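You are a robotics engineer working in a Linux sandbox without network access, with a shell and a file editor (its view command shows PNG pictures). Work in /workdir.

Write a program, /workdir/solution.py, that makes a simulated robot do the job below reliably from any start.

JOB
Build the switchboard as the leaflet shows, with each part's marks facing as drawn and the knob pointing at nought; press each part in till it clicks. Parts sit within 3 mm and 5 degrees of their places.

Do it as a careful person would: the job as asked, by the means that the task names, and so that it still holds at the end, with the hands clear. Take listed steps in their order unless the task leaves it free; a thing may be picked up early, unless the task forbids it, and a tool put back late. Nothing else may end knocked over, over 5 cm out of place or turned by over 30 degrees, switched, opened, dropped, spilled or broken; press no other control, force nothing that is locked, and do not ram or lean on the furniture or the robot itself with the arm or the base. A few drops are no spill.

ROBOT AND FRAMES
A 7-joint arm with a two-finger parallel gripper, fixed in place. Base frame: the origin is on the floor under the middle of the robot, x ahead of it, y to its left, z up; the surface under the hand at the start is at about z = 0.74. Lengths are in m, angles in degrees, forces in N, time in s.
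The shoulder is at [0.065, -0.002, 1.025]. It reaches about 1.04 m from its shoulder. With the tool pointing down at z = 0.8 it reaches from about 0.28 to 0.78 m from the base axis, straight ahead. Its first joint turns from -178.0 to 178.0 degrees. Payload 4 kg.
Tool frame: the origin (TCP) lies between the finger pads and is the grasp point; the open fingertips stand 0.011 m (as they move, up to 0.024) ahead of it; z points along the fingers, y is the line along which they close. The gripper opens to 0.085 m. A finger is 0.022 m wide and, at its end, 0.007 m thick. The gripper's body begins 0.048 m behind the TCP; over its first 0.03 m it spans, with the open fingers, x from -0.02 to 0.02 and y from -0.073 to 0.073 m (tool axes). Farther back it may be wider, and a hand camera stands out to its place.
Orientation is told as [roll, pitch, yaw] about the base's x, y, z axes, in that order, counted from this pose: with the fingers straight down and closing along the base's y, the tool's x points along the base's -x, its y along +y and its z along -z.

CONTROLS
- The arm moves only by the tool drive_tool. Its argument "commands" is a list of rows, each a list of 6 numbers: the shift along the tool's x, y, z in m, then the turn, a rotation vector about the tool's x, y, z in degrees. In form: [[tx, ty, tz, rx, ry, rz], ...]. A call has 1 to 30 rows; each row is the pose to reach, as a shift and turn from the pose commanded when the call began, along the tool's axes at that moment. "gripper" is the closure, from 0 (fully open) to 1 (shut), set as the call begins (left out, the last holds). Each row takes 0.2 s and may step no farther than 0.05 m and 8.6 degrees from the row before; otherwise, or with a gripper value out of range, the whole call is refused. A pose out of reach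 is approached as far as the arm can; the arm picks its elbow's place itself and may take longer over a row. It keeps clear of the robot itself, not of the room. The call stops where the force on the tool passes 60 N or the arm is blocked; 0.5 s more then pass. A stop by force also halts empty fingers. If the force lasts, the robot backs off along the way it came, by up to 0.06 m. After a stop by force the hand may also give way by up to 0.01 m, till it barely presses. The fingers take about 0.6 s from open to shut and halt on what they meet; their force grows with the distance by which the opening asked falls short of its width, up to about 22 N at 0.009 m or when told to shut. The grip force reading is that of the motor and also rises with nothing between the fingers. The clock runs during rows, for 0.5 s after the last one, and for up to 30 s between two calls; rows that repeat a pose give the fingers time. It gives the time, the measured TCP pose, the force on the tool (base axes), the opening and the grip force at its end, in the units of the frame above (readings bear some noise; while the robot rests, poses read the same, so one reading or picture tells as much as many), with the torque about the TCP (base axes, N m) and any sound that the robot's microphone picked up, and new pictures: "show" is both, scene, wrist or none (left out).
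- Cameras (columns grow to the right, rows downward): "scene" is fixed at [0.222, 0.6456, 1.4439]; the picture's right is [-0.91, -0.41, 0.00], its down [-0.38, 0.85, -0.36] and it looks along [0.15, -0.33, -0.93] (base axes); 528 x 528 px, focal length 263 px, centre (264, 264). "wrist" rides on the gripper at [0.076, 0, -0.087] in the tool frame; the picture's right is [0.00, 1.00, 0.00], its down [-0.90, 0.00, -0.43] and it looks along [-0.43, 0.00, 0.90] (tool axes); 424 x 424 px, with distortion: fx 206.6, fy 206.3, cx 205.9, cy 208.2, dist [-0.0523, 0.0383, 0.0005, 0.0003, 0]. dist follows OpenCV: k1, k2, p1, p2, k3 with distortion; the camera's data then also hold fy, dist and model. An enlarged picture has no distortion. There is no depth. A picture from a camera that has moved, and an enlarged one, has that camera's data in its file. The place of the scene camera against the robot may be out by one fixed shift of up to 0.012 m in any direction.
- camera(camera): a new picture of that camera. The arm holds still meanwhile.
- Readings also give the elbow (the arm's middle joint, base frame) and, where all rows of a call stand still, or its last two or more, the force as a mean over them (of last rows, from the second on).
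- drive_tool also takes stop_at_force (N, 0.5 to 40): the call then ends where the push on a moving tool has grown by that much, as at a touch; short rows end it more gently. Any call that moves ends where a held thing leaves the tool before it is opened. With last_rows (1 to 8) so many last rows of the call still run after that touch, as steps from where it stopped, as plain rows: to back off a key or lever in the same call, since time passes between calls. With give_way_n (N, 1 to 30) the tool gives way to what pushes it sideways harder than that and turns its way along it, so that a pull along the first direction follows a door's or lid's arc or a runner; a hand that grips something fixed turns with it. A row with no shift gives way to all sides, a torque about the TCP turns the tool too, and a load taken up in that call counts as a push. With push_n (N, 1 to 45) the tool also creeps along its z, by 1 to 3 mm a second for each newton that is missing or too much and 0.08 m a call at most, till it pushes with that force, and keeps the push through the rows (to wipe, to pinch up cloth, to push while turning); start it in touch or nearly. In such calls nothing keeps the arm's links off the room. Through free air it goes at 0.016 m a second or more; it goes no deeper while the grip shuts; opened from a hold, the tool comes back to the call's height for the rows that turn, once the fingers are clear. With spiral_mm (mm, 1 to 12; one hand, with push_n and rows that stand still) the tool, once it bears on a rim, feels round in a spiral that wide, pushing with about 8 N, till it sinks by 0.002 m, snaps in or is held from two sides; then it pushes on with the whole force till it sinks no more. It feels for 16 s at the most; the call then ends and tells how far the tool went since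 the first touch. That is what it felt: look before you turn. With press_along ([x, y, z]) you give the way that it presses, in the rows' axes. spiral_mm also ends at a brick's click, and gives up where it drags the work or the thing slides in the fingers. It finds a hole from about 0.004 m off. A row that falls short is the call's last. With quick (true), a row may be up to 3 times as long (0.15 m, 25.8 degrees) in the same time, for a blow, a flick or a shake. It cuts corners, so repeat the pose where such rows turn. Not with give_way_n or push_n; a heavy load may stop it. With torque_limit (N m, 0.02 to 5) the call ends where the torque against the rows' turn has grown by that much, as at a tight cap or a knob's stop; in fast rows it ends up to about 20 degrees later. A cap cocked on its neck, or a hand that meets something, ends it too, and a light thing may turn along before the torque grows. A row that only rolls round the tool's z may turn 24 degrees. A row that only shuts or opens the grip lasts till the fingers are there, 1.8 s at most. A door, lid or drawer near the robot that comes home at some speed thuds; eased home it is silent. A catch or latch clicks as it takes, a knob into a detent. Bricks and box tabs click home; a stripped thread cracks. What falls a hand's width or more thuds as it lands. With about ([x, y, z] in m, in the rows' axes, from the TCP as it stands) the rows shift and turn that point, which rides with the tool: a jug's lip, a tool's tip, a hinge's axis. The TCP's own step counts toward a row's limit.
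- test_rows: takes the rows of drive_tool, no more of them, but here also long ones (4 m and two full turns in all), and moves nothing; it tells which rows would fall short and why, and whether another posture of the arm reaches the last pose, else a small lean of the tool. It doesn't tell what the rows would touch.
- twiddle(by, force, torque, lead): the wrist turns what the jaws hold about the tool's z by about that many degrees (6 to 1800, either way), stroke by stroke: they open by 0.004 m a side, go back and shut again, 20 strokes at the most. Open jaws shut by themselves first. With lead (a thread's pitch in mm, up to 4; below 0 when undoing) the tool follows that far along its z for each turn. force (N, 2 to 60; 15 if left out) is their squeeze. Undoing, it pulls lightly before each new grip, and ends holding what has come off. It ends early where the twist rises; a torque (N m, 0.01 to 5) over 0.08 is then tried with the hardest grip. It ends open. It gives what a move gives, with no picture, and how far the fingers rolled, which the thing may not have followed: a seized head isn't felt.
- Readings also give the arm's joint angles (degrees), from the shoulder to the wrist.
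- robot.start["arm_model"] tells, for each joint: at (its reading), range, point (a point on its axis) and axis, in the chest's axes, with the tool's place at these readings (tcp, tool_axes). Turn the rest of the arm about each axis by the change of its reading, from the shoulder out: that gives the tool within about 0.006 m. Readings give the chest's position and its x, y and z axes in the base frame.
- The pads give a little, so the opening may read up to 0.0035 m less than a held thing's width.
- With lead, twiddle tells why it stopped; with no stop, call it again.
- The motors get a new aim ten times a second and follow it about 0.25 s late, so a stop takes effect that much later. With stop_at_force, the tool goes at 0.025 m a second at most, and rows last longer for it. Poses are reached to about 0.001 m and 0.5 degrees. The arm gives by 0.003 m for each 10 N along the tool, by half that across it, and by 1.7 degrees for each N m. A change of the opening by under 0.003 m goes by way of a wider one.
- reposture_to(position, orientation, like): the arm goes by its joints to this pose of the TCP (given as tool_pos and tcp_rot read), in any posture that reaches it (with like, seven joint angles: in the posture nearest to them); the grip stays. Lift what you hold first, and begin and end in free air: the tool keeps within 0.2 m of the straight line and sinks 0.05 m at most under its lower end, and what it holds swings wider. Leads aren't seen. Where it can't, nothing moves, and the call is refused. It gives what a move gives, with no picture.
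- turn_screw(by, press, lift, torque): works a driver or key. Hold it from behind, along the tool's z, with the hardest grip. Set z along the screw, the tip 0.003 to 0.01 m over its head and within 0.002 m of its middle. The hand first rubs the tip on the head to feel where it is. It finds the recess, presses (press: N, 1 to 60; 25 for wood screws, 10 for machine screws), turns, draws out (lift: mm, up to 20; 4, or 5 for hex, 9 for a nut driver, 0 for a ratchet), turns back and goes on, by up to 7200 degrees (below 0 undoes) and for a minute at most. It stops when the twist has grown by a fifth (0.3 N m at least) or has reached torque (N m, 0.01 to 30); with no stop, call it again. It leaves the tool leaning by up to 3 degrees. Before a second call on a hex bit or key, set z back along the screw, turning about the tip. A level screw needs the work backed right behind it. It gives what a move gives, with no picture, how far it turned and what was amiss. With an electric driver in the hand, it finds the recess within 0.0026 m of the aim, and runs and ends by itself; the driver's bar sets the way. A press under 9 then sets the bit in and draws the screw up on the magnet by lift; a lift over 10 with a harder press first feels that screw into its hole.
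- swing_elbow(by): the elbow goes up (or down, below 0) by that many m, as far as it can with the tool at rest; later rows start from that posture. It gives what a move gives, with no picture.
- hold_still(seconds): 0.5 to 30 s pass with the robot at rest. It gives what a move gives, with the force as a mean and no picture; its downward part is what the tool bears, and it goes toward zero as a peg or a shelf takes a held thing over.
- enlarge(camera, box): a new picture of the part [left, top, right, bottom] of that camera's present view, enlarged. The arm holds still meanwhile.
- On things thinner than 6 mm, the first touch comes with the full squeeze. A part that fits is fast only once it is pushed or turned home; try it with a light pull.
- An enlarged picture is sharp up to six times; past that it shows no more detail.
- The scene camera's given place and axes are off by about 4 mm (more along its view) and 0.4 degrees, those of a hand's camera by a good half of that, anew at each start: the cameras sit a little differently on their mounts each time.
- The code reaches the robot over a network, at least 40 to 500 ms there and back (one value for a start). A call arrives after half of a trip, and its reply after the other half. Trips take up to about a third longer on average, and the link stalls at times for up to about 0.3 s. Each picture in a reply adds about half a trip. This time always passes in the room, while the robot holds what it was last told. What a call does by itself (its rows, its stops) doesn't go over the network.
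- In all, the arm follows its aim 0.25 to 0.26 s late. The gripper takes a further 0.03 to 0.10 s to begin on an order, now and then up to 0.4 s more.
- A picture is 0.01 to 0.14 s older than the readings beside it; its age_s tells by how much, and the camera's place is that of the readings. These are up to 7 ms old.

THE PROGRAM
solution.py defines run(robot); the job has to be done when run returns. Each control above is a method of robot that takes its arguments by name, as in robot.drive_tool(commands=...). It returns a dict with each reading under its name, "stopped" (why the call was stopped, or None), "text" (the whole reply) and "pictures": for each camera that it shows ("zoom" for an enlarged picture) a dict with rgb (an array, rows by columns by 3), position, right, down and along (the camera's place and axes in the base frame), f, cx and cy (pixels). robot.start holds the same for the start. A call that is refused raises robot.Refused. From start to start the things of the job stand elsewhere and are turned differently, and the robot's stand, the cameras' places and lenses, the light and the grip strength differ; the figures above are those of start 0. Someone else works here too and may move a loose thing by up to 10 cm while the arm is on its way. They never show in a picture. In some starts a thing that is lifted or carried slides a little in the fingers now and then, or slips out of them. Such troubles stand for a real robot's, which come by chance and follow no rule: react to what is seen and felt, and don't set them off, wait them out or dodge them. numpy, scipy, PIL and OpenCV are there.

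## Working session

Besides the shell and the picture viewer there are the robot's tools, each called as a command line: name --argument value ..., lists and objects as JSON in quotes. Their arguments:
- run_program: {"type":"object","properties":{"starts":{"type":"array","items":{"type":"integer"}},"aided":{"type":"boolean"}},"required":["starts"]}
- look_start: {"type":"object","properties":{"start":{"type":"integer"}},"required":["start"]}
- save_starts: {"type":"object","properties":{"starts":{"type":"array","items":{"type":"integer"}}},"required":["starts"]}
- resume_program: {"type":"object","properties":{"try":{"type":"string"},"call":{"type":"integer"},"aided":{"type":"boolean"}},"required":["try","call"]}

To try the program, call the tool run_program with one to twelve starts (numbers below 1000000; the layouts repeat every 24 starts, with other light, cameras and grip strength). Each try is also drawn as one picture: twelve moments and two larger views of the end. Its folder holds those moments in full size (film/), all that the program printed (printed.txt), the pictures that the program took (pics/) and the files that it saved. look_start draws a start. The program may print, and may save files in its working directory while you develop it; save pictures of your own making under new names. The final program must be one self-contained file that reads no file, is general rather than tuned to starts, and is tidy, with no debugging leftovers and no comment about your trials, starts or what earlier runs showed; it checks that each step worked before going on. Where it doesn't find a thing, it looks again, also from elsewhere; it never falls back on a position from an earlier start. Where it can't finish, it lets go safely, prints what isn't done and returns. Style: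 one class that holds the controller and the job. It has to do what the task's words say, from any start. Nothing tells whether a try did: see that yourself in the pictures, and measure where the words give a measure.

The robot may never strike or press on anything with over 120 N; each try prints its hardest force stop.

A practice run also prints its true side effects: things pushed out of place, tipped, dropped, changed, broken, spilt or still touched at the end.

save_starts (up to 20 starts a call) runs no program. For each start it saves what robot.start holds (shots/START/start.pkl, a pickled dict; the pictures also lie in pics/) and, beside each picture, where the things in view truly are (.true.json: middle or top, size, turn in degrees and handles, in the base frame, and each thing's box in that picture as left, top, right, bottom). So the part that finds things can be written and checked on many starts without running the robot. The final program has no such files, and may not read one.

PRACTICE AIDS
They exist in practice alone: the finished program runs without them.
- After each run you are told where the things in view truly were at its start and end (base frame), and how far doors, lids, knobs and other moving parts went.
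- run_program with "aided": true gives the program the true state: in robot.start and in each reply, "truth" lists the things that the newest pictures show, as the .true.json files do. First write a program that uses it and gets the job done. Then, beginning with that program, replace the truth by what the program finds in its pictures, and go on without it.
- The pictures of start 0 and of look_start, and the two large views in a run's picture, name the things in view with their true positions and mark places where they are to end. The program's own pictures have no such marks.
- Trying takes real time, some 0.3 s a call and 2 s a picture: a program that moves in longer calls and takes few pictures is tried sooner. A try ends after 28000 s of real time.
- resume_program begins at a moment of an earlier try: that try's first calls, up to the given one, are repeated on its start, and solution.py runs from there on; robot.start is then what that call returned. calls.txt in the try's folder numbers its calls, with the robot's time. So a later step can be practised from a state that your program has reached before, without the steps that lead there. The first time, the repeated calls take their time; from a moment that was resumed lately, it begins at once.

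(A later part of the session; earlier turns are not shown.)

```bash
cd /workdir; cat src/5_find.py src/6_plan.py
```

```text
    # ------------------------------------------------------------------ finding things

    def view_from_above(self, point, distance, radius):
        """Goes over a point and takes a picture of it; None where that is out of reach."""
        pose = self.viewpoint(point, distance)
        if pose is None:
            return None
        self.travel(pose)
        return self.look(point, radius)

    def views_round(self, point, distance, radius, leans):
        """Pictures of a point with the camera leaning sideways and outward by these angles."""
        views = []
        for pose in (self.viewpoint(point, distance, *lean) for lean in leans):
            if pose is not None:
                self.travel(pose)
                views.append(self.look(point, radius))
        return views

    def find_box(self):
        """Looks round the robot, one bearing after another, till the box is found and measured."""
        for bearing in (15, -35, 65, -85, 115):
            point = apply(shift(*self.hub, self.table) @ turn(z=bearing), [0.56, 0, 0])
            view = self.view_from_above(point, 0.5, 0.45)
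            hits = self.detect(view, "box", point, 0.5, 0.25) if view else []
            if any(self.measure_box(pose) for _, pose in hits[:2]):
                return
        raise RuntimeError("the box was not found")

    def measure_box(self, pose):
        """Fits the box's place and the error of the camera's mount to views from several sides."""
        middle = apply(pose, [0, 0, 0.03])
        views = [self.view_from_above(middle, 0.3, 0.16)]
        hits = self.detect(views[0], "box", pose[:3, 3], 0.06, 0.25) if views[0] else []
        if not hits:
            return False
        pose, share = self.fit(views, "box", hits[0][1], (0.01, 0.01, 0.01, 0, 0, 3), (10, 6, 4, 2))
        middle = apply(pose, [0, 0, 0.03])
        if share < 0.4:
            return False
        above = self.polar(shift(*middle) @ TOOL_DOWN)[:2]
        views += self.views_round(middle, 0.28, 0.16, ((28, 4), (-28, 4), (0, 30)))
        for tool in (self.from_polar(*above, self.table + 0.14, twist, 0, 0) for twist in (-90, 90)):
            if self.posture(tool) is not None:
                self.travel(tool)
                views.append(self.look(middle, 0.16))
        pose, share = self.fit(views, "box", shift(z=self.table - pose[2, 3]) @ pose, (0.01, 0.01, 0.002, 0, 0, 3),
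                               (8, 4, 2.5, 1, 0.6), (3 * MM, 3 * MM, 3 * MM, 0.4, 0.4, 0))
        seats = [self.labels_at(views[0], apply(pose, spread(rect(26, 9, 7, x), 40)[0])) for x in (-50, 50)]
        green, blue = ([np.count_nonzero(seat & colour) for seat in seats] for colour in (GREEN, BLUE))
        if share < 0.6 or min(max(green), max(blue)) < 8:
            self.mount_error = np.eye(4)
            return False
        self.board = pose if green[0] + blue[1] > green[1] + blue[0] else pose @ turn(z=180)
        self.table = pose[2, 3]
        self.scenery.append(SimpleNamespace(name="box", pose=self.board))
        return True

    def find_leaflet(self):
        """Looks behind the box, from one side after another, for the leaflet that the hand must keep clear of."""
        point, pitch = apply(self.board, [0, 0.3, 0]), 8 * MM
        for lean in ((0, 0), (20, 0), (-20, 0), (0, 35)):
            for view in self.views_round(point, 0.48, 0.4, [lean]):
                for score, pose in self.match(view, "leaflet", self.lattice(point, 0.24, pitch), pitch, 0.3):
                    log("leaflet", score, inverse(self.board) @ pose, keep=(view, "leaflet", pose))
                    self.scenery.append(SimpleNamespace(name="leaflet", pose=pose))
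                    return

    def survey(self):
        """Looks over the table and lists the loose parts."""
        for x, y in SURVEY:
            point = apply(self.board, [x, y, 0])
            view = self.view_from_above(point, 0.4, 0.22)
            if view is not None:
                self.notice(view, point, 0.22)

    def in_sight(self, view, name, pose):
        """Whether enough of a part's outline is in a picture and clear of the fingers."""
        size = KINDS[name].size / MM
        outline = spread(rect(size[0] / 2 + 2, size[1] / 2 + 2, min(size[2], 35)), 24)[0]
        return np.mean(self.labels_at(view, apply(pose, outline)) > 0) > (0.6 if size[0] > 100 else 0.95)

    @staticmethod
    def gap_to(name, pose, points):
        """How far points lie outside a part's footprint."""
        local = apply(inverse(pose), points)[..., :2]
        if name == "knob":
            return np.linalg.norm(local, axis=-1) - KINDS[name].size[0] / 2
        beyond = abs(local) - KINDS[name].size[:2] / 2
        return np.linalg.norm(beyond.clip(0), axis=-1) + beyond.max(axis=-1).clip(None, 0)

    def overlap(self, one, other):
        return min(self.gap_to(a.name, a.pose, b.pose[:3, 3]) for a, b in ((one, other), (other, one))) < 3 * MM

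    @staticmethod
    def is_near(pose, other, distance, angle):
        return np.linalg.norm(pose[:3, 3] - other[:3, 3]) < distance and abs(yaw_of(inverse(pose) @ other)) < angle

    def forget(self, part):
        self.loose = [other for other in self.loose if other is not part]

    def sightings(self, view, names, centre, radius):
        """The parts of these kinds that a picture shows round a point, the surest first."""
        seen = []
        for name in names:
            for score, pose in self.detect(view, name, centre, radius):
                if self.in_sight(view, name, pose):
                    pose, share = self.fit([view], name, pose, (3 * MM, 3 * MM, 0, 0, 0, 5), (4, 2.5, 1.2, 0.6))
                    share = min(share / KINDS[name].crisp, 1.0)
                    seen.append(SimpleNamespace(name=name, pose=pose, score=float(score * share)))
        kept = []
        for part in sorted(seen, key=lambda part: -part.score):
            if part.score > 0.5 and not any(self.overlap(part, other) for other in kept):
                kept.append(part)
        return kept

    def notice(self, view, centre, radius):
        """Brings the list of loose parts up to date with what a picture shows round a point."""
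        for old in self.loose:
            if np.mean(self.labels_at(view, apply(old.pose, KINDS[old.name].patches[0][1])) == TABLE) > 0.5:
                self.forget(old)
        for part in self.sightings(view, self.unfitted(), centre, radius):
            if all(self.gap_to(thing.name, thing.pose, part.pose[:3, 3]) > 0 for thing in self.scenery):
                self.enter(part)

    def unfitted(self):
        """The kinds of parts that the remaining steps call for."""
        return sorted({name for name, _, _ in STEPS[len(self.fitted):]})

    def enter(self, part):
        """Puts a sighting on the list of loose parts, unless a surer one is known in its place."""
        rivals = [old for old in self.loose if self.overlap(old, part)]
        if all(part.score > old.score * (0.75 if old.name == part.name else 0.95) for old in rivals):
            for old in rivals:
                if old.name == part.name:
                    old.pose = min(self.alike(part.name, part.pose),
                                   key=lambda pose: abs(yaw_of(inverse(pose) @ old.pose)))
                    old.score, part = part.score, old
                self.forget(old)
            self.loose.append(part)

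    def look_round(self, name, point):
        """Looks from above at the table round a point; a plate is also sought on top of the box."""
        point = np.r_[point[:2], self.table]
        radius = 0.11 + KINDS[name].size[0] / 2
        self.rise()
        self.open_to(0.085)
        view = self.view_from_above(point, 1.2 * radius + 0.15, radius + 0.03)
        if view is None:
            return
        log("  round", keep=(view, name, shift(*point)))
        self.notice(view, point, radius)
        if name in ON_BOX:
            for part in self.sightings(view, [name], self.board[:3, 3] + [0, 0, ON_BOX[name]], 0.05):
                self.enter(part)

    # ------------------------------------------------------------------ choosing a grip

    def raised(self, pose, height):
        """A pose lifted or lowered to a height over the table."""
        return shift(z=self.table + height - pose[2, 3]) @ pose

    def aloft(self, name, pose):
        """A part's pose lifted till it clears all that is on the table."""
        return shift(z=self.table + CARRIED - apply(pose, corners(KINDS[name].hull))[:, 2].min()) @ pose

    @staticmethod
    def gaps_to(things, points):
        """The gaps, up to 0.02 m, between these points and the nearest of these things."""
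        gaps = np.full(len(points), 0.02)
        for thing in things:
            local = apply(inverse(thing.pose), points)
            near = np.all(abs(local) < KINDS[thing.name].size * [0.5, 0.5, 1] + 0.03, axis=1)
            if near.any():
                gaps[near] = np.minimum(gaps[near], gap_to_blocks(KINDS[thing.name].hull, local[near]))
        return gaps

    @staticmethod
    def hand_at(pose, grasp):
        """Points of the hand, both open and shut, round a part at a pose."""
        return apply(pose @ grasp.hold, np.vstack([hand_points(round(gap, 3)) for gap in (grasp.width, grasp.opening)]))

    def clearance(self, part, pose, grasp):
        """The least gap between the hand round a part at a pose and the things about; below 0 in the table."""
        points = self.hand_at(pose, grasp)
        if points[:, 2].min() < self.table + 0.8 * MM:
            return -1.0
        others = [other for other in self.fitted + self.loose if other is not part]
        return min(self.gaps_to(others, points[points[:, 2] < self.table + 0.1]).min(initial=0.02),
                   self.gaps_to(self.scenery, points).min())

    def reaches(self, tool):
        return self.posture(tool) is not None and self.posture(self.lifted(tool)) is not None

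    @staticmethod
    def hold_of(way, tilt, flip, aside):
        """The tool's pose in a part's frame for a grip that leans about the closing line."""
        lean = turn(y=tilt)
        across, back = np.meshgrid(np.linspace(-11, 11, 12), np.linspace(0, 30, 31))
        pad = apply(lean, MM * np.c_[across.ravel(), np.zeros(back.size), back.ravel()])
        height = way.low - pad[:, 2].min()
        middle = pad[abs(pad[:, 2] + height - way.top + 5 * MM) < 5 * MM, 0].mean()
        return (way.place @ shift(aside - middle, 0, height) @ lean @ turn(z=flip) @ TOOL_DOWN
                @ shift(z=-np.interp(way.width, *TIP)))

    def grasps(self, part, final, skew=0, aside=0):
        """The grasps that reach an upright part, best first; final ones also serve to press it in.

        With a skew the fingers come down askew of a slim part and turn it as they shut; they may
        also take it aside of its middle (mm).
        """
        found = []
        stance = part.pose @ turn(z=skew)
        for (rank, way), flip, side in product(enumerate(GRIPS[part.name]), (0, 180), (1, -1)):
            if (final and way.tilt is None) or (skew and way.width > 22 * MM):
                continue
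            span = (way.width + 22 * MM * np.sin(np.radians(abs(skew)))) / np.cos(np.radians(skew))
            for tilt in range(0 if side > 0 else 4, (way.tilt if final else 56) + 1, 4):
                grasp = SimpleNamespace(hold=self.hold_of(way, side * tilt, flip, aside * MM), skew=turn(z=skew),
                                        width=way.width, leeway=3 * MM, low=way.low, short=way.short)
                if not self.reaches(stance @ grasp.hold):
                    continue
                for play in (7 * MM, 5 * MM, 3 * MM):
                    grasp.opening = span + 2 * play
                    gap = self.clearance(part, stance, grasp)
                    if gap > 3 * MM:
                        break
                twist = self.polar(stance @ grasp.hold)[3]
                grasp.cost = tilt / 8 + (abs(twist) / 140) ** 4 + 0.05 * rank + max(0, 8 - (gap + play) / MM)
                if gap > 0.5 * MM:
                    found.append(grasp)
                if gap > 3 * MM and not final:
                    break
        return sorted(found, key=lambda grasp: grasp.cost)

    def pinches(self, part):
        """Grasps on any two opposite faces of a part, however it lies, best first."""
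        body, found = skin(KINDS[part.name].hull, 2.5 * MM), []
        for piece, axes, tilt in product(KINDS[part.name].blocks, (turn(), turn(z=90), turn(x=90)), range(0, 360, 15)):
            frame = shift(*piece.middle) @ axes @ turn(y=tilt)
            lean = lean_of(part.pose @ frame)
            half = abs(frame[:3, :3].T) @ piece.half
            if lean > LEAN or half[1] > 0.025:
                continue
            x, y, z = apply(inverse(frame), body.points).T
            for aside, beyond in product(half[0] * np.array([0, -0.5, 0.5]), MM * np.arange(-6, 15, 2.5)):
                between = (abs(x - aside) < 11 * MM) & (abs(z - beyond + 0.016) < 0.016) & (abs(y) < 0.042)
                ends = y[between].min(initial=0), y[between].max(initial=0)
                faces = between & ~body.on_edge
                area = min(body.extent[faces & (abs(y - end) < 0.8 * MM)].sum() for end in ends) / MM ** 2
                width = ends[1] - ends[0]
                hold = frame @ shift(aside, np.mean(ends), beyond - np.interp(width, *TIP))
                cost = ((lean / 30) ** 2 + 200 / (area + 1) + np.linalg.norm(hold[:2, 3]) / 0.04
                        + self.random.uniform(0, 0.5))
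                found += [SimpleNamespace(hold=hold @ turn(z=flip), skew=np.eye(4), width=width, leeway=6 * MM,
                                          opening=width + 2 * play * MM, cost=cost + 3 * (play < 5))
                          for flip in (0, 180) for play in (6, 3) if area > 30 and 8 * MM < width < 0.06]
        return sorted(found, key=lambda grasp: grasp.cost)

    def can_pinch(self, part, grasp):
        """Whether the open hand gets round a part where it lies."""
        open_hand = apply(grasp.hold, hand_points(round(grasp.opening, 3)))
        return (gap_to_blocks(KINDS[part.name].hull, open_hand).min() > 2 * MM
                and self.clearance(part, part.pose, grasp) > MM and self.reaches(part.pose @ grasp.hold)
                and self.reaches(part.pose @ grasp.hold @ shift(z=-RUN_UP)))

    # ------------------------------------------------------------------ choosing where a part goes

    def can_carry(self, part, goal, grasp):
        ends = (self.aloft(part.name, pose) for pose in (part.pose @ grasp.skew, goal))
        return (self.posture(goal @ grasp.hold) is not None
                and self.swing(part.name, *ends, grasp.hold, 2 * MM) is not None)

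    @staticmethod
    def alike(name, pose):
        """The poses in which a part looks the same as in this one."""
        return [pose @ turn(z=yaw) for yaw in range(0, 360, KINDS[name].symmetry)]

    def free_side(self, seat):
        """How far (mm) the fingers keep aside along a seat's x, so as not to catch a neighbour in its row."""
        places = [apply(inverse(seat), other.pose[:3, 3]) / MM for other in self.fitted]
        return -2.5 * sum(np.sign(x) for x, y, z in places if 10 < abs(x) < 40 and np.hypot(y, z) < 5)

    def plan_fitting(self, part, seat):
        """A grasp that takes a part straight to its seat, with that seat, or None."""
        def cost(plan):
            twists = [self.polar(pose @ plan[0].hold)[3] for pose in (part.pose, plan[1])]
            return plan[0].cost + np.ptp(twists) / 400

        plans = [(grasp, goal) for goal in self.alike(part.name, seat)
                 for grasp in self.grasps(part, True, aside=self.free_side(goal))]
        plans.sort(key=cost)
        return next(((grasp, goal) for grasp, goal in plans if self.can_carry(part, goal, grasp)), None)

    def plan_move(self, part, grasps, rest, spot, is_useful):
        """The first grasp that puts a part on a spot, at rest and turned to be of use, with that goal, or None."""
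        goals = [shift(*spot) @ turn(z=yaw_of(self.board) + yaw) @ rest
                 for yaw in range(0, 360, 30) if yaw % 180 or part.name != "frame"]
        for grasp in grasps:
            twist = self.polar(part.pose @ grasp.hold)[3]
            for goal in sorted(goals, key=lambda goal: abs(self.polar(goal @ grasp.hold)[3] - 0.5 * twist)):
                if self.clearance(part, goal, grasp) > 4 * MM and self.can_carry(part, goal, grasp):
                    if is_useful(SimpleNamespace(name=part.name, pose=goal)):
                        return grasp, goal
                    goals = [other for other in goals if other is not goal]
            if not goals:
                break
        return None

    def plan_staging(self, part, spot, seat):
        """A way to bring an upright part to a spot from where it can be fitted, or None."""
        grasps = (grasp for way in AWKWARD for grasp in self.grasps(part, False, *way))
        return self.plan_move(part, grasps, np.eye(4), spot, lambda staged: self.plan_fitting(staged, seat))

    def plan_rescue(self, part, spot, limit=360):
        """A way to stand a fallen part on a spot, or first to lay it there tipped by less than a limit."""
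        pinches, rests = self.pinches(part), []
        for tipped, rest in RESTS:
            outline = apply(rest, corners(KINDS[part.name].hull))
            height = np.ptp(outline[:, 2])
            if tipped < limit and height < 0.046:
                rests.append((tipped, height, shift(*-outline[:, :2].mean(axis=0), -outline[:, 2].min()) @ rest))
        for tipped, _, rest in sorted(rests, key=lambda way: way[:2]):
            level = [grasp for grasp in pinches
                     if lean_of(rest @ grasp.hold) < LEAN and abs((rest @ grasp.hold)[2, 1]) < 0.1]
            level.sort(key=lambda grasp: grasp.cost + (lean_of(rest @ grasp.hold) / 30) ** 2)
            grasps = (grasp for grasp in level
                      if self.hand_at(rest, grasp)[:, 2].min() > MM and self.can_pinch(part, grasp))
            plan = self.plan_move(part, islice(grasps, 30), rest, spot,
                                  lambda laid: tipped < 45 or self.plan_rescue(laid, spot, tipped))
            if plan:
                return plan
        return None

    def free_spots(self, part, margin):
        """Spots within easy reach with a margin round a part, nearest first; the frame goes across the box."""
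        if part.name == "frame":
            return [apply(self.board, [0, 0, ON_BOX["frame"]])]
        room = np.hypot(*KINDS[part.name].size[:2]) / 2 + margin
        places = self.lattice(np.zeros(3), 0.48, 0.015)
        spots = apply(self.board, places[(places[:, 1] < 0.18) & (places[:, 1] > BENCH[1] + room)])
        gaps = np.min([self.gap_to(other.name, other.pose, spots) - 0.03 * (other.name == "box")
                       for other in self.known_things() if other is not part], axis=0)
        remote = abs(np.linalg.norm(spots[:, :2] - self.hub, axis=1) - 0.53) - 0.16 + margin
        cost = np.linalg.norm(spots - part.pose[:3, 3], axis=1) + 20 * ((room - gaps).clip(0) + remote.clip(0))
        chosen = []
        for spot in spots[np.argsort(cost)][:400]:
            if all(np.linalg.norm(spot - other) > 0.05 for other in chosen):
                chosen.append(spot)
        return chosen[:6]

    def is_bare(self, part, goal):
        """Looks whether the table is bare where a part is to be set down."""
        radius = KINDS[part.name].size.max() / 2 + 0.04
        spot = self.raised(goal, 0)[:3, 3]
        view = self.view_from_above(spot, max(0.25, 2 * radius), radius + 0.04)
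        if view is None:
            return False
        points = self.lattice(spot, radius, radius / 12)
        at_goal, at_part = (self.gap_to(part.name, pose, points) < 0.02 for pose in (goal, part.pose))
        labels = self.labels_at(view, points[at_goal & ~at_part])
        return np.count_nonzero(labels & ANY - TABLE) <= 0.04 * np.count_nonzero(labels)
```

```bash
cd /workdir; cat src/7_job.py; cat dev/off.py dev/t11.py
```

```text
    # ------------------------------------------------------------------ handling parts

    def close_look(self, name, pose):
        size = KINDS[name].size
        return self.look(apply(pose, [0, 0, 0.7 * size[2]]), np.hypot(*size[:2]) / 2 + 0.015)

    def hover(self, part, grasp):
        """Goes over a part and looks whether it and its neighbours still stand as planned for."""
        planned = part.pose
        self.travel(self.lifted(planned @ grasp.skew @ grasp.hold))
        self.open_to(grasp.opening)
        radius = 0.08 + KINDS[part.name].size[0] / 2
        self.notice(self.look(planned[:3, 3], radius), self.raised(planned, 0)[:3, 3], radius)
        return (any(other is part for other in self.loose) and self.is_near(part.pose, planned, 8 * MM, 10)
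                and self.clearance(part, part.pose @ grasp.skew, grasp) > 0)

    def take(self, part, grasp):
        """Grasps and lifts an upright part; gives the tool's pose in the part's frame, or None."""
        if not self.hover(part, grasp):
            log("  hover failed")
            return None
        poise = shift(z=max(self.table + POISED - part.pose[2, 3] - grasp.low, 0.02))
        self.settle(poise @ part.pose @ grasp.skew @ grasp.hold)
        view = self.close_look(part.name, part.pose)
        pose, share = self.fit([view], part.name, part.pose, (3 * MM, 3 * MM, 0, 0, 0, 4), (4, 2, 1, 0.6))
        log("  pre", inverse(part.pose) @ pose, share, keep=(view, part.name, pose))
        self.forget(part)
        if share < (0.35 if self.is_near(pose, part.pose, 2 * MM + 0.01 * KINDS[part.name].size[0], 3) else 0.7):
            return None
        part.pose = pose
        hold = self.pinch(pose @ grasp.skew, grasp)
        if hold is None:
            return None
        self.move(self.aloft(part.name, pose) @ grasp.skew @ hold, 0.02)
        return hold if self.holds() else None

    def pinch(self, pose, grasp):
        """Brings the fingers round a part and shuts them; gives the hold, or None."""
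        tool = pose @ grasp.hold
        back = self.aim[:3, 3] - tool[:3, 3]
        if self.move(shift(*3 * MM * back / np.linalg.norm(back)) @ tool, 0.005, stop_at_force=5)["stopped"]:
            log("  blocked", inverse(tool) @ self.tool)
            return None
        self.settle(tool)
        self.open_to(0)
        log("  grip", inverse(pose) @ self.tool @ inverse(grasp.hold), self.width - grasp.width)
        if abs(self.width - grasp.width) > grasp.leeway:
            self.open_to(grasp.opening)
            return None
        return grasp.hold @ from_row(as_row(inverse(tool) @ self.tool) * [1, 0, 1, 0, 1, 0])

    def holds(self):
        """Tells whether there is still a part between the fingers."""
        if self.reply["stopped"]:
            self.read(self.robot.hold_still(seconds=0.6))
        if self.width < 6 * MM: log("  LOST", self.reply["clock"], inverse(self.board) @ self.tool)
        return self.width > 6 * MM

    def carry(self, name, goal, hold):
        """Carries the part in the hand over a goal; tells whether it is still in the hand."""
        above = self.aloft(name, goal)
        path = self.swing(name, self.aim @ inverse(hold), above, hold, 8 * MM)
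        if path is not None:
            self.drive(path)
        if self.holds() and not np.allclose(self.aim, above @ hold, atol=1e-4):
            log("  SHORT")
            self.reposture(above @ hold)
        return self.holds()

    def set_down(self, name, goal, hold, opening):
        """Carries the part in the hand to a place and sets it down gently."""
        self.move(self.aloft(name, self.aim @ inverse(hold)) @ hold, 0.01)
        if self.holds() and self.carry(name, goal, hold):
            self.settle(shift(z=0.02) @ goal @ hold)
            for _ in range(3):
                if self.holds() and (self.tool @ inverse(hold))[2, 3] > goal[2, 3] + 3 * MM:
                    self.move(shift(z=-8 * MM) @ goal @ hold, 0.003, stop_at_force=3)
                    log("  down", inverse(goal) @ self.tool @ inverse(hold))
            self.open_to(opening)

    def sits_well(self, name, hold):
        """Looks whether a part sits in the fingers as it was taken: it may have sunk, but a round one not turned."""
        pose = self.tool @ inverse(hold)
        view = self.close_look(name, pose)
        lean = 2 if KINDS[name].size[0] > 0.1 else 0
        now, share = max((self.fit([view], name, shift(z=-sunk * MM) @ pose, (0, MM, 3 * MM, lean, lean, 1),
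                                   (4, 2, 1, 0.6)) for sunk in (0, 4)), key=lambda fit: fit[1])
        log("  hand", inverse(pose) @ now, share, keep=(view, name, pose))
        return share > 0.33 and self.is_near(now, pose, 0.02, 3 if KINDS[name].blocks[0].rounded else 10)

    def insert(self, name, seat, hold, height, short):
        """Lowers the part in the hand into its seat, feeling for it if need be; tells whether it went in."""
        def is_in():
            log("  touch", inverse(seat) @ self.tool @ inverse(hold), self.snaps - snaps)
            left = (inverse(seat) @ self.tool @ inverse(hold))[2, 3]
            return self.width > 6 * MM and left < short + (8 if self.snaps > snaps else 2.5) * MM

        snaps, above = self.snaps, self.raised(seat, height) @ hold
        self.settle(above)
        if not self.holds() or not self.sits_well(name, hold):
            return False
        for force in (8, 8, 12):
            self.move(shift(z=short or -6 * MM) @ seat @ hold, 0.004, stop_at_force=force)
            if self.width > 6 * MM and not is_in():
                self.drive([self.aim] * 6, push_n=force + 4, spiral_mm=3)
                log("  SPIRAL")
            if is_in() or self.width < 6 * MM:
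                return is_in()
            self.move(above, 0.01)
            self.settle(above)
        return False

    def press_home(self, part):
        """Presses on top of a part in its seat with the fingertips, ever harder, till it clicks."""
        opening, top = PRESS[part.name]
        self.rise()
        self.open_to(opening * MM)
        tool = self.aim.copy()
        tips = apply(tool, [[x * MM, 0, TIP[1][0]] for x in (-11, 0, 11)])
        lowest = tips[tips[:, 2] < tips[:, 2].min() + MM].mean(axis=0)
        tool[:3, 3] += apply(part.pose, [self.free_side(part.pose) * MM, 0, top * MM]) - lowest
        snaps = self.snaps
        for force in (8, 14, 20):
            if self.snaps == snaps:
                self.settle(shift(z=0.021) @ tool)
                self.move(shift(z=-0.014) @ tool, 0.003, stop_at_force=force)
                log("  press", part.name, inverse(part.pose) @ self.tool @ inverse(tool) @ part.pose, self.reply["contact_force"], self.snaps - snaps)
        self.rise()

    def make_fast(self, part, snaps):
        """Sees that a part in its seat has clicked since there were so many snaps, and that each pop
        of this step is made good: by the part itself or else by those fitted, nearest first."""
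        others = sorted((other for other in self.fitted if "terminal" not in other.name),
                        key=lambda other: np.linalg.norm(other.pose[:3, 3] - part.pose[:3, 3]))
        for thing in (part, *others):
            if self.snaps == snaps or self.snaps <= self.pops:
                self.press_home(thing)
            if self.snaps == snaps:
                return False
        return True

    def sits_as_drawn(self, part):
        """Looks at a part in its seat; one that is seen to be out of true counts as loose again."""
        self.rise()
        self.open_to(0.085)
        size = KINDS[part.name].size[0]
        view = (self.view_from_above(part.pose[:3, 3], 0.16 + size / 2, 0.03 + size / 2)
                or self.close_look(part.name, part.pose))
        pose, share = self.fit([view], part.name, part.pose, (2 * MM, 2 * MM, 0, 0, 0, 4), (4, 2.5, 1.2, 0.6))
        log("  seated", inverse(part.pose) @ pose, share, keep=(view, part.name, pose))
        if share > 0.3 and self.is_near(pose, part.pose, 3 * MM, 3.5):
            return True
        self.loose.append(SimpleNamespace(name=part.name, pose=pose, score=share))
        return False

    def fit_in(self, part, grasp, seat, height):
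        """Takes a part to its seat and presses it in; one that does not go in is put back."""
        hold = self.take(part, grasp)
        if hold is None or not self.carry(part.name, seat, hold):
            return False
        snaps, seated = self.snaps, SimpleNamespace(name=part.name, pose=seat)
        if not self.insert(part.name, seat, hold, height, grasp.short):
            if self.holds():
                log("  BACK")
                self.set_down(part.name, part.pose, hold, grasp.opening)
            return False
        self.open_to(self.width + 7 * MM)
        self.rise()
        if not self.make_fast(seated, snaps) or (part.name in CHECKED and not self.sits_as_drawn(seated)):
            return False
        self.fitted.append(seated)
        return True

    def find_room(self, part, margin, planner):
        """The first plan that a planner makes for a spot that proves to be bare, or None."""
        for spot in self.free_spots(part, margin):
            plan = planner(spot)
            if plan and (part.name == "frame" or self.is_bare(part, plan[1])):
                return plan
        return None

    def bring_near(self, part, seat):
        """Moves a part that cannot be fitted from where it stands to a better spot."""
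        plan = self.find_room(part, 0.03, lambda spot: self.plan_staging(part, spot, seat))
        if plan is None:
            self.forget(part)
            self.rescue(part)
            return
        grasp, goal = plan
        log(" stage", self.polar(part.pose @ grasp.skew @ grasp.hold).round(2), part.name, yaw_of(grasp.skew), grasp.width)
        hold = self.take(part, grasp)
        if hold is not None:
            self.set_down(part.name, goal, hold, grasp.width + 14 * MM)

    def rescue(self, part):
        """Picks up a part, however it lies, and stands or lays it on a free spot."""
        plan = self.find_room(part, 0.08, lambda spot: self.plan_rescue(part, spot))
        if plan is None:
            raise RuntimeError(f"the {part.name} lies where the fingers cannot get at it")
        grasp, goal = plan
        ready = part.pose @ grasp.hold @ shift(z=-RUN_UP)
        log(" RESCUE", part.name, self.polar(ready).round(2), self.polar(goal @ grasp.hold).round(2), grasp.width, grasp.opening, goal[2, :3].round(1))
        self.travel(self.lifted(ready))
        self.open_to(grasp.opening)
        if self.move(ready, 0.005, stop_at_force=5)["stopped"]:
            return
        hold = self.pinch(part.pose, grasp)
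        if hold is not None and not self.move(shift(z=0.05) @ self.aim, 0.005, stop_at_force=12)["stopped"]:
            self.set_down(part.name, goal, hold, grasp.width + 14 * MM)
        else:
            log("  CAUGHT", self.reply["stopped"])
            self.open_to(grasp.opening)
            self.move(self.aim @ shift(z=-RUN_UP), 0.005, stop_at_force=8)

    # ------------------------------------------------------------------ the job

    def fetch(self, name):
        """Looks under the hand, and then farther, till all loose parts of a kind are known and upright."""
        searches = 0
        for _ in range(10):
            point = apply(self.tool, [0, 0, TIP[1][0]])
            self.look_round(name, point)
            part = self.seek(name, point) if self.lacking(name) else None
            searches += part is None
            if part is not None:
                self.rescue(part)
            elif searches == 2 or not self.lacking(name):
                return

    def choose(self, name):
        """The surest and nearest loose part of a kind."""
        if not any(part.name == name for part in self.loose):
            self.fetch(name)
        parts = [part for part in self.loose if part.name == name]
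        if not parts:
            raise RuntimeError(f"the {name} was not found")
        return max(parts, key=lambda part: min(part.score, 0.7) - 0.1 * self.polar(part.pose @ TOOL_DOWN)[1])

    def attempt(self, name, seat, height, tried):
        """Does the next thing toward fitting a part; tells whether it is in.

        A part that has failed twice from the same place is examined and set down anew.
        """
        part = self.choose(name)
        tried.append(part.pose)
        if sum(self.is_near(part.pose, pose, 5 * MM, 360) for pose in tried) % 3 == 0:
            self.forget(part)
            fallen = self.examine(name, part.pose[:3, 3])
            if fallen is not None:
                self.rescue(fallen)
        elif plan := self.plan_fitting(part, seat):
            log(name, self.reply["clock"], part.score, self.polar(part.pose @ plan[0].hold).round(2))
            if self.fit_in(part, *plan, height):
                return True
        else:
            self.bring_near(part, seat)
        self.fetch(name)
        return False

    def install(self, name, seat, height):
        """Does one step of the leaflet, trying again where something goes wrong."""
        tried, setbacks = [], []
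        self.snaps = self.pops = 0
        while len(tried) < 20 and len(setbacks) < 3:
            try:
                if self.attempt(name, seat, height, tried):
                    return
            except self.errors as error:
                log("  TROUBLE", repr(error), __import__("traceback").format_exc()[-300:] if isinstance(error, ValueError) else "")
                setbacks.append(str(error))
                self.retire()
        raise RuntimeError(setbacks[-1] if setbacks else f"the {name} does not click in")

    def retire(self):
        """Lowers what is in the hand till it rests on something, lets go and lifts the hand clear."""
        self.read(self.robot.hold_still(seconds=0.6))
        self.settle(self.tool)
        if self.shut and self.holds():
            self.move(shift(z=-TRAVEL - 0.03) @ self.lifted(self.aim), 0.004, stop_at_force=3)
            self.open_to(self.width + 10 * MM)
        self.rise()

    def build(self):
        """Does the whole job, or tells what is left of it."""
        try:
            self.find_box()
            log("box", self.board, self.mount_error)
            self.find_leaflet()
            self.survey()
            log([(part.name[:6], round(part.score, 2)) for part in self.loose], state=self)
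            for name, place, height in STEPS:
                self.install(name, self.board @ shift(*MM * np.array(place)), height * MM)
            print("The switchboard is built.")
        except self.errors as error:
            print(f"Stopped: {error}. Not fitted:", ", ".join(name for name, _, _ in STEPS[len(self.fitted):]))
            with suppress(*self.errors):
                self.retire()


def run(robot):
    Switchboard(robot).build()
"""offline helpers: build a Switchboard without robot, load views of a run"""
import glob,json,pickle,sys,re
from PIL import Image
exec(''.join(open(f).read() for f in sorted(glob.glob('/workdir/src/*.py'))))
def log(*a,**k): pass
def board(start):
    return Switchboard(SimpleNamespace(Refused=KeyError,start=pickle.load(open(f'/workdir/shots/{start%24}/start.pkl','rb'))))
def view(s,f,width=0.085):
    c=json.load(open(f[:-4]+'.json')); c['rgb']=np.array(Image.open(f).convert('RGB'))
    s.tool=s.camera_pose(c)@inverse(s.mount); s.width=width
    return s.as_view(c)
def truth(start):
    return json.load(open(f'/workdir/shots/{start%24}/pics/000_scene.true.json'))['things']
PAL=np.array([[110,80,50],[255,255,255],[0,0,0],[255,0,0],[255,128,0],[255,255,0],[0,200,0],[0,80,255],[170,190,140],[255,0,255]],'u1')
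def labelpic(v): return np.where((v.labels&SPOT>0)[...,None]&(v.labels&(TABLE|DARK|BEIGE)>0)[...,None]|(v.labels==SPOT)[...,None],np.array([0,255,255],'u1'),PAL[np.log2(np.maximum(v.labels&ANY,1)).astype(int)+9*(v.labels==0)])
def grid(ims,cols,sz,out='/workdir/dev/a.png'):
    ims=[cv2.resize(np.clip(i,0,255).astype('u1'),(sz,sz),interpolation=cv2.INTER_AREA) for i in ims]
    ims+=[ims[0]*0]*(-len(ims)%cols)
    Image.fromarray(np.vstack([np.hstack(ims[i:i+cols]) for i in range(0,len(ims),cols)])).save(out)
def overlay(s,v,name,pose,reach=1.0,k=2,gain=1.3):
    im=cv2.resize(np.clip(v.rgb*gain,0,255).astype('u1'),None,fx=k,fy=k,interpolation=cv2.INTER_CUBIC)
    for o in KINDS[name].edges:
        P,px,n,f=s.trace(v,o,pose,reach); uv=s.project(v,apply(pose,P)); r=abs(((uv-px)*n).sum(1))
        for p,ff,rr in zip(uv,f,r): cv2.circle(im,tuple(((p+.5)*k-.5).round().astype(int)),2,(0,255,0) if ff and rr<0.4 else (255,255,0) if ff else (255,0,0),-1)
    return im
def kept(d):
    out=[]
    for f in sorted(glob.glob(d+'/keep*.pkl')):
        tag,v,name,pose=pickle.load(open(f,'rb'))[:4]; v=SimpleNamespace(**v); v.rgb=v.rgb.astype('f4'); out.append((tag,v,name,pose))
    return out
def kfit(s,v,name,pose,slack,reaches=(2.5,1.2,0.6)):
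    s.mount_error=inverse(v.told)@v.pose; return s.fit([v],name,pose,slack,reaches)
def mm(T): return np.round(as_row(T)*[1e3,1e3,1e3,1,1,1],2)
def replay(d):
    """board with calibration of a run (from its log) and the list of its zoom pictures"""
    st=int(d.rstrip('/').split('start')[-1]); s=board(st)
    line=[l for l in open(d+'/log.txt') if l.startswith('box')][0]
    B,E=[np.array(x.split(),float)*[1e-3,1e-3,1e-3,1,1,1] for x in re.findall(r'\[(.*?)\]',line)[:2]]
    c=json.load(open(d+'/pics/000_wrist.json'))
    s.board=from_row(B); s.table=B[2]
    fs=sorted(glob.glob(d+'/pics/*zoom.png')); view(s,fs[0]); s.mount_error=from_row(E)
    return s,fs
def resurvey(d):
    s,fs=replay(d); k=len(fs)
    # survey pictures: the 12 whose camera looks at the survey points
    for x,y in SURVEY:
        P=apply(s.board,[x,y,0]); want=s.viewpoint(P,0.4)
        if want is None: print('no view',x,y); continue
        for f in fs[:30]:
            c=json.load(open(f[:-4]+'.json'))
            if np.linalg.norm(np.array(c['position'])-(want@s.mount)[:3,3])<0.004:
                s.notice(view(s,f),P,0.22); break
    return s
NM={'green earth terminal':'green terminal','blue neutral terminal':'blue terminal','grid frame':'frame','socket module':'socket','rocker switch':'rocker','fan regulator':'regulator','red indicator':'indicator','usb module':'usb','regulator knob':'knob','cover plate':'cover'}
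def true_parts(st): return [SimpleNamespace(name=NM.get(t['name'],t['name']),pose=shift(*t['centre'][:2],0.74)@turn(z=t['yaw']),score=1.0) for t in truth(st)]
def survey_views(d):
    s,fs=replay(d); out=[]
    for x,y in SURVEY:
        P=apply(s.board,[x,y,0]); want=s.viewpoint(P,0.4)
        if want is None: continue
        for f in fs[:30]:
            c=json.load(open(f[:-4]+'.json'))
            if np.linalg.norm(np.array(c['position'])-(want@s.mount)[:3,3])<0.004: out.append((view(s,f),P)); break
    return s,out
def crop(s,v,pose,im,r=0.04,k=1,sz=200):
    c=(s.project(v,apply(pose,[0,0,0.012]))+.5)*k; h=r*v.f/np.linalg.norm(v.pose[:3,3]-pose[:3,3])*k; z=sz/2/h
    return cv2.warpAffine(np.clip(im,0,255).astype('u1'),np.array([[z,0,sz/2-z*c[0]],[0,z,sz/2-z*c[1]]]),(sz,sz),flags=cv2.INTER_NEAREST)
def load_state(d):
    s=board(int(d.rstrip('/').split('start')[-1])); vars(s).update(pickle.load(open(d+'/state.pkl','rb')))
    if not s.scenery:
        s.scenery=[SimpleNamespace(name='box',pose=s.board)]
        try: s.scenery.append(SimpleNamespace(name='leaflet',pose=s.board@pickle.load(open('/workdir/dev/leaflets.pkl','rb'))[int(d.rstrip('/').split('start')[-1])%24]))
        except Exception: pass
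    return s
def load_drop(f):
    d=pickle.load(open(f,'rb')); s=board(int(f.split('start')[-1].split('/')[0]))
    for k in ('loose','fitted','board','table','mount_error','table_colour','mount'): setattr(s,k,d[k])
    V=[SimpleNamespace(**v) for v in d['views']]
    for v in V:
        v.rgb=v.rgb.astype('f4'); dist=(v.pose[2,3]-s.table-0.03)/max(-v.pose[2,2],0.3); v.labels=s.label(v.rgb,v.labels>0,int(0.007*v.f/dist)*2+1)
    T=[t for t in (d['truth'] or []) if NM.get(t['name'],t['name'])==d['name']]
    known=[p.pose[:3,3] for p in s.loose+s.fitted if p.name==d['name']]
    T=[t for t in T if all(np.linalg.norm(np.array(t['centre'][:2])-k[:2])>0.004 for k in known)]
    t=min(T,key=lambda t:np.linalg.norm(np.array(t['centre'])-d['point'])) if T else None
    return s,d,V,t
def wire(s,v,name,pose,k=2,gain=1.3,im=None):
    if im is None: im=cv2.resize(np.clip(v.rgb*gain,0,255).astype('u1'),None,fx=k,fy=k,interpolation=cv2.INTER_CUBIC)
    for i,b in enumerate(KINDS[name].blocks):
        B=skin([b],np.linalg.norm(KINDS[name].size)/50); eye=apply(inverse(pose),v.pose[:3,3])
        m=B.on_edge&(((eye-B.points)*B.normals).max(1)>0)
        for p in s.project(v,apply(pose,B.points[m])): cv2.circle(im,tuple(((p+.5)*k-.5).round().astype(int)),1,(255,0,0) if i==0 else (0,255,0),-1)
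    return im
"""planner coverage: every step of saved states, with the part moved at random by up to 10 cm"""
exec(open('dev/off.py').read())
from multiprocessing import Pool
import time
def gap(s,a,b):
    return min(s.gap_to(p.name,p.pose,apply(q.pose,spread(rect(*KINDS[q.name].size[:2]/2/MM,0),40)[0] if q.name!='knob' else disc(15,0))).min() for p,q in ((a,b),(b,a)))
def job(a):
    d,seed=a; rng=np.random.default_rng(seed); s=load_state(d); out=[]; n=0
    s.loose=[p for p in s.loose if p.score>0.5 or 'term' in p.name]
    for name,place,h in STEPS:
        c=[p for p in s.loose if p.name==name]; seat=s.board@shift(*MM*np.array(place))
        if c:
            p=max(c,key=lambda p:p.score); p0=p.pose
            for _ in range(200*(seed>0)):
                a=rng.uniform(0,7); p.pose=shift(*rng.uniform(.03,.1)*np.array([np.cos(a),np.sin(a)]))@p0@turn(z=rng.uniform(-20,20))
                loc=apply(inverse(s.board),p.pose[:3,3])
                if s.polar(p.pose@TOOL_DOWN)[1]<0.9 and -0.37<loc[1]<0.24 and all(gap(s,p,o)>0.005 for o in s.loose+[SimpleNamespace(name='box',pose=s.board)] if o is not p): break
                p.pose=p0
            t0=time.time(); pl=s.plan_fitting(p,seat); n+=1
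            if pl is None:
                for sp in s.free_spots(p,0.03)[:3]:
                    pl=s.plan_staging(p,sp,seat)
                    if pl: break
            if pl is None or time.time()-t0>12: out.append('%s %d %s %s r%.2f tw%.0f %s near %s %.0fs'%(d[-2:],seed,'FAIL' if pl is None else 'slow',name,*s.polar(p.pose@TOOL_DOWN)[[1,3]],mm(inverse(s.board)@p.pose)[[0,1,5]].round(),[(o.name[:5],int(1e3*gap(s,p,o))) for o in s.loose+[SimpleNamespace(name='box',pose=s.board)] if o is not p and gap(s,p,o)<0.03],time.time()-t0))
            s.forget(p)
        s.fitted.append(SimpleNamespace(name=name,pose=seat))
    return n,out
if __name__=='__main__':
    ds=[d[:-10] for d in sorted(glob.glob(sys.argv[1]+'/state.pkl'))]
    R=Pool(2).map(job,[(d,k) for d in ds for k in range(int(sys.argv[2]),int(sys.argv[3]))],1)
    print(sum(r[0] for r in R)); print('\n'.join(x for r in R for x in r[1]))
```

```bash
cd /workdir; cat src/5b_fallen.py; cat dev/build.sh dev/final.sh dev/log.py dev/ls.py dev/fl.py; nproc; ls runs | tail -50; df -h /workdir | tail -1
```

```text
    # ------------------------------------------------------------------ finding fallen parts

    def known_things(self):
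        return self.scenery + self.fitted + self.loose

    def lacking(self, name):
        """Whether fewer loose parts of a kind are known than the steps still call for."""
        return sum(part.name == name for part in self.loose) < sum(step[0] == name for step in STEPS[len(self.fitted):])

    def compare(self, view):
        """Sets a picture against the known things.

        Gives for each pixel their depth, its label, that label again where they leave it unexplained,
        and the direction (doubled, as a complex number) of an edge that is none of theirs.
        """
        row, column = np.indices(view.labels.shape)
        rays = np.dstack([(column - view.centre[0]) / view.f, (row - view.centre[1]) / view.f, np.ones(row.shape)])
        rays = rays @ view.pose[:3, :3].T
        depth = (self.table - view.pose[2, 3]) / rays[..., 2].clip(None, -0.01)
        expected, owner = np.full(row.shape, TABLE), np.zeros(row.shape, np.uint8)
        for number, thing in enumerate(self.known_things()):
            eye, ways = apply(inverse(thing.pose), view.pose[:3, 3]), rays @ thing.pose[:3, :3] + 1e-9
            for piece in KINDS[thing.name].blocks:
                cuts = [(piece.middle + side * piece.half - eye) / ways for side in (-1, 1)]
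                entry = np.minimum(*cuts)
                near = entry.max(axis=2)
                hit = (near < np.maximum(*cuts).min(axis=2)) & (near < depth)
                on_top = entry[hit, 2] == near[hit]
                depth[hit], owner[hit] = near[hit], 2 * number + 1 + on_top
                expected[hit] = np.where(on_top, piece.colours | TABLE * piece.rounded, ANY | SPOT)
        stray = cv2.morphologyEx(((view.labels & expected == 0) & (view.labels > 0)).astype(np.uint8),
                                 cv2.MORPH_OPEN, np.ones((4, 4), np.uint8))
        image = cv2.GaussianBlur(np.log(view.rgb + 15), (0, 0), 1.0)
        slope = ((np.gradient(image, axis=1) + 1j * np.gradient(image, axis=0)) ** 2).mean(axis=2)
        known_edge = cv2.morphologyEx(owner, cv2.MORPH_GRADIENT, np.ones((5, 5), np.uint8)) > 0
        slope *= ~known_edge / (abs(slope) + 0.025 ** 2)
        return [np.pad(layer, 1) for layer in (depth * (view.labels > 0), view.labels, view.labels * stray, slope)]

    def evidence(self, views, layers, body, turns, places):
        """How much of what is unexplained a body accounts for at each of these poses; about 1 for all."""
        face, rim = ~body.on_edge, body.on_edge
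        upward = (turns[:, 2] @ body.normals[face].T) > 0.92
        shaded = DARK | np.where(body.colours[face] & WHITE, TABLE | BEIGE, 0)
        total = np.zeros(len(places))
        for view, (depth, labels, stray, slope) in zip(views, layers):
            camera = inverse(view.pose)
            axes, origins = camera[:3, :3] @ turns, apply(camera, places)
            x, y, z = np.moveaxis(axes @ body.points.T + origins[..., None], 1, 0)
            column, row = (np.clip(offset / z * view.f + centre + 1.5, 0, len(labels) - 1).astype(int)
                           for offset, centre in ((x, view.centre[0]), (y, view.centre[1])))
            sight = -np.einsum("nij,ni->nj", axes, origins / np.linalg.norm(origins, axis=1, keepdims=True))
            facing = (sight[:, None] * body.normals).max(axis=2)
            weight = body.extent * (z < depth[row, column] + 2 * MM)
            shown, unexplained = (layer[row[:, face], column[:, face]] for layer in (labels, stray))
            own = shown & body.colours[face] > 0
            plausible = own | ~upward & (shown & shaded > 0)
            value = np.where(plausible, (unexplained > 0) * (0.5 + 0.5 * own) + 0.1 * own, -1)
            total += np.sum(value * (weight * facing)[:, face], axis=1)
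            dx, dy, dz = np.moveaxis(axes @ body.along[rim].T, 1, 0)
            way = dx - dz * x[:, rim] / z[:, rim] + 1j * (dy - dz * y[:, rim] / z[:, rim])
            agreement = -np.real(slope[row[:, rim], column[:, rim]] * np.conj(way) ** 2)
            agreement /= np.sum(body.along[rim] ** 2, axis=1)
            total += 2.5 * MM * np.sum(agreement * (weight * (facing > 0.05))[:, rim], axis=1)
        sunk = self.table - 2 * MM - places[:, 2] - (turns[:, 2] @ body.points.T).min(axis=1)
        return total / (len(views) * body.extent[face].sum() / 4) - sunk.clip(0) / 0.03

    def locate(self, name, views, layers, point):
        """The likeliest pose near a point, however it lies, of a part that is not among the known things.

        Random poses are scored, and the best are improved by ever smaller random steps.
        """
        part, random = KINDS[name], self.random
        span, middle = np.linalg.norm(part.size), part.size * [0, 0, 0.5]
        reach = 0.04 + span / 2
        cloud = np.r_[point[:2], self.table] + random.uniform([-reach, -reach, 0], [reach, reach, 0.11], (200000, 3))
        votes = np.sum([self.labels_at(view, cloud, stray) & part.colours > 0
                        for view, (_, _, stray, _) in zip(views, layers)], axis=0)
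        seeds = cloud[votes >= max(len(views) - 1, 2)]
        if len(seeds) == 0:
            return SimpleNamespace(name=name, pose=None, score=0.0)

        pitch, corner = span / 25, np.r_[point[:2] - 2 * reach, self.table]
        cells = np.indices((np.array([4 * reach, 4 * reach, 0.08]) / pitch).astype(int))
        gaps = self.gaps_to(self.known_things(), corner + pitch * cells.reshape(3, -1).T)
        solid = gaps.reshape(cells.shape[1:]) < -0.6 * pitch

        def judge():
            axes, origins = turns.as_matrix(), places - turns.apply(middle)
            points = np.moveaxis(axes @ body.points.T + (origins - corner)[..., None], 1, 0)
            buried = map_coordinates(solid, points / pitch, order=0).mean(axis=1)
            return self.evidence(views, layers, body, axes, origins) - 2 * buried * (name in MODULES)

        body, count = skin(part.blocks, span / 9), 8000
        tips, wobble = ((0, 90, 180), 0.6) if span < 0.1 else ((0,), 0.3)
        rests = Rotation.from_matrix([rest[:3, :3] for tipped, rest in RESTS if tipped in tips])
        turns = (Rotation.from_rotvec(random.normal(0, wobble, (count, 3)) * random.random((count, 1)))
                 * Rotation.from_rotvec(np.outer(random.uniform(0, 2 * np.pi, count), [0, 0, 1]))
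                 * rests[random.integers(len(rests), size=count)])
        places = random.choice(seeds, count) - turns.apply(random.choice(body.points, count) - middle)
        scores = judge()
        for keep, stride, fineness in ((200, 0.1, 9), (80, 0.06, 9), (30, 0.035, 14), (8, 0.018, 18), (3, 0.008, 22)):
            body = skin(part.blocks, span / fineness)
            if keep < 10 and part.blocks[0].rounded:
                spins = Rotation.from_euler("zx", list(product(range(0, 360, 5), (0, 180))), degrees=True)
                turns, places = turns[scores.argmax()] * spins, places[[scores.argmax()] * len(spins)]
                scores = judge()
            best = np.argsort(-scores)[:keep]
            for _ in range(8):
                steps = random.normal(0, stride, (2, 10 * keep, 3)) * random.random((10 * keep, 1))
                steps[:, ::10] = 0
                turns = Rotation.from_rotvec(2.5 * steps[0]) * turns[best.repeat(10)]
                places = places[best.repeat(10)] + span * steps[1]
                scores = judge()
                best = scores.reshape(keep, 10).argmax(axis=1) + 10 * np.arange(keep)
            turns, places, scores = turns[best], places[best], scores[best]
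        best = scores.argmax()
        pose = from_row(np.r_[places[best], turns[best].as_rotvec(degrees=True)]) @ shift(*-middle)
        if part.blocks[0].rounded:
            pose = pose @ turn(z=-np.degrees(np.arctan2(*pose[2, :2])))
        return SimpleNamespace(name=name, pose=pose, score=scores[best])

    def examine(self, name, point):
        """Looks at a point from several sides; gives the lacking part that lies there, or None."""
        point = np.r_[point[:2], self.table + 0.025]
        distance, radius = (0.4, 0.25) if KINDS[name].size[0] > 0.1 else (0.28, 0.14)
        views = self.views_round(point, distance, radius, ((0, 0), (28, 4), (-28, 4), (0, 30)))
        layers = [self.compare(view) for view in views]
        found = [self.locate(other, views, layers, point) for other in self.unfitted()
                 if other == name or self.lacking(other)]
        part = max(found, key=lambda part: (part.score - 0.3) * np.prod(KINDS[part.name].size) ** (2 / 3))
        log("  EXAMINE", part.name, part.score, part.pose is not None and inverse(self.board) @ part.pose, case=(self, views, part, point))
        return part if part.score > 0.3 else None

    def strays(self, view, name, centre, radius):
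        """Places on the table or the board where a picture shows a part's colours unexplained."""
        pitch = 4 * MM
        points = self.lattice(centre + [0, 0, 0.03], radius, pitch)
        x, y, _ = apply(inverse(self.board), points).T
        inside = (abs(x) < BENCH[0]) & (y > BENCH[1]) & (y < BENCH[2])
        shown = inside & (self.labels_at(view, points, self.compare(view)[2]) & KINDS[name].colours > 0)
        size = KINDS[name].size[:2]
        window = int(np.hypot(*size) / pitch) | 1
        grid = shown.reshape(round(len(shown) ** 0.5), -1).astype(np.float32)
        area = cv2.boxFilter(grid, -1, (window, window), normalize=False, borderType=cv2.BORDER_CONSTANT)
        area = pitch ** 2 * area.ravel()
        places = []
        while area.max() > 0.12 * size.prod() and len(places) < 2:
            near = np.linalg.norm(points - points[area.argmax()], axis=1) < window * pitch
            places.append(points[near & shown].mean(axis=0))
            area[near] = 0
        return places

    def seek(self, name, point):
        """Searches from a point outward for a part that is lacking; gives it if it has to be rescued."""
        spots = [apply(self.board, [*spot + self.random.uniform(-0.03, 0.03, 2), 0]) for spot in ((0, 0), *SURVEY)]
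        for spot in (np.r_[point[:2], self.table], *sorted(spots, key=lambda spot: np.linalg.norm(spot - point))):
            view = self.view_from_above(spot, 0.4, 0.22)
            if view is None:
                continue
            self.notice(view, spot, 0.22)
            if not self.lacking(name):
                return None
            for place in self.strays(view, name, spot, 0.22):
                self.look_round(name, place)
                part = self.examine(name, place) if self.lacking(name) else None
                if part is not None or not self.lacking(name):
                    return part
        return None
cd /workdir; cat src/*.py dev/log.py $1 > solution.py; python3 -m py_compile solution.py
# clean build: src without the log lines
cd /workdir; cat src/*.py | grep -v -E '^\s*(if .*: )?log\(' > solution.py; python3 -m py_compile solution.py; grep -n 'log(' solution.py | grep -v np.log; wc -l solution.py


_KEPT=[]
def log(*items, keep=None, state=None, case=None):
    import pickle
    if state: pickle.dump({k:getattr(state,k) for k in ('loose','scenery','board','table','mount_error','table_colour','mount')},open('state.pkl','wb'))
    out=[]
    for x in items:
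        if isinstance(x,np.ndarray) and x.shape==(4,4): out.append('['+' '.join('%.1f'%v for v in as_row(x)*[1e3,1e3,1e3,1,1,1])+']')
        elif isinstance(x,float): out.append('%.3g'%x)
        else: out.append(str(x))
    if case:
        s,views,part,point=case; _KEPT.append(1); out.append('case%03d'%len(_KEPT))
        pickle.dump(dict(name=part.name,part=part,point=point,truth=None,where='',views=[dict(vars(v),rgb=v.rgb.astype('f2')) for v in views],**{k:getattr(s,k) for k in ('loose','scenery','fitted','board','table','mount_error','table_colour','mount')}),open('case%03d.pkl'%len(_KEPT),'wb'))
    with open('log.txt','a') as f: f.write(' '.join(out)+'\n')
    if keep and keep[0]:
        v=keep[0]; _KEPT.append(1)
        pickle.dump((items[0].strip(),dict(vars(v),rgb=v.rgb.astype('f2')),*keep[1:]),open('keep%03d.pkl'%len(_KEPT),'wb'))
"""compact log: python3 dev/ls.py runs/020*  -> only unusual lines"""
import sys,re,numpy as np
for d in sys.argv[1:]:
    print('==',d); cur=last=''; n=0; sp=0
    for l in open(d+'/log.txt'):
        l=l.rstrip(); v=[np.array(x.split(),float) for x in re.findall(r'\[([-\d. e+]+)\]',l)]
        w=l.split()
        if l.startswith('box'): print(l.split(']')[0]); continue
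        if l.startswith('[('): print('  weak',[x for x in eval(l) if x[1]<0.65],len(eval(l))); continue
        if l.startswith(' stage'): cur=l; print(' stage',v[0][[1,3,4,5]],' '.join(l.split(']')[1].split())); continue
        if not l.startswith(' ') and not l.startswith('DONE'): cur=' '.join(w[:3]); n+=1; continue
        odd=True
        if w[0]=='pre': odd=abs(v[0]).max()>2 or float(w[-1])<0.6
        elif w[0]=='grip': odd=abs(v[0]).max()>1.2 or abs(float(w[-1]))>0.0015
        elif w[0]=='hand': odd=abs(v[0]).max()>2 or float(w[-1])<0.55
        elif w[0]=='touch': odd=w[-1]!='0' and abs(v[0][2])>2.5 and l!=last
        elif w[0]=='heard': odd=w[1:]!=["'snap'"]
        elif w[0]=='press': odd=abs(v[0]).max()>2 or w[-1]=='0'
        elif w[0]=='seated': odd=abs(v[0]).max()>1.5 or float(w[-1])<0.55
        elif w[0]=='SPIRAL': sp+=1; odd=False
        elif w[0] in('round','HIGHER'): odd=False
        elif w[0]=='down': odd=abs(v[0]).max()>3
        last=l
        if odd: print('  ',cur[:16],'|',re.sub(' +',' ',l.strip())[:130])
    print('  picks',n,'spirals',sp)
"""first film frame in red channel, last in cyan: what has moved shows coloured"""
import sys,glob,numpy as np
from PIL import Image,ImageDraw
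ds=sys.argv[2:]; w,h=200,200; cols=8
M=Image.new('RGB',(cols*w,((len(ds)+cols-1)//cols)*h))
for i,d in enumerate(ds):
    fs=sorted(glob.glob(d+'/film/*.png')); a,b=(Image.open(f).convert('L') for f in (fs[0],fs[-1]))
    W,H=a.size; box=((W-H)//2,0,(W+H)//2,H)
    im=Image.merge('RGB',(a,b,b)).crop(box).resize((w,h),Image.LANCZOS).point(lambda v:min(255,int(v*1.4)))
    ImageDraw.Draw(im).text((2,2),d[-3:],fill=(255,255,0)); M.paste(im,((i%cols)*w,(i//cols)*h))
M.save(sys.argv[1])
2
029_start88
029_start89
029_start90
029_start91
029_start92
029_start93
029_start94
029_start95
029_start96
029_start97
029_start98
029_start99
030_start95
031_start88
032_start100
032_start101
032_start102
032_start103
032_start104
032_start105
032_start106
032_start107
032_start108
032_start109
032_start110
032_start111
033_start112
033_start113
033_start114
033_start115
033_start116
033_start117
033_start118
033_start119
033_start120
033_start121
033_start122
033_start123
034_start124
034_start125
034_start126
034_start127
034_start128
034_start129
034_start130
034_start131
034_start132
034_start133
034_start134
034_start135
/dev/vda        252G  7.5G   74G  10% /
```

```bash
cd /workdir; time python3 dev/t11.py 'runs/032_*' 0 1; time python3 dev/t11.py 'runs/029_*' 0 1
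```

```text
227

227

real	0m45.348s
user	1m29.278s
sys	0m0.095s

real	1m4.763s
user	1m56.567s
sys	0m0.104s
```

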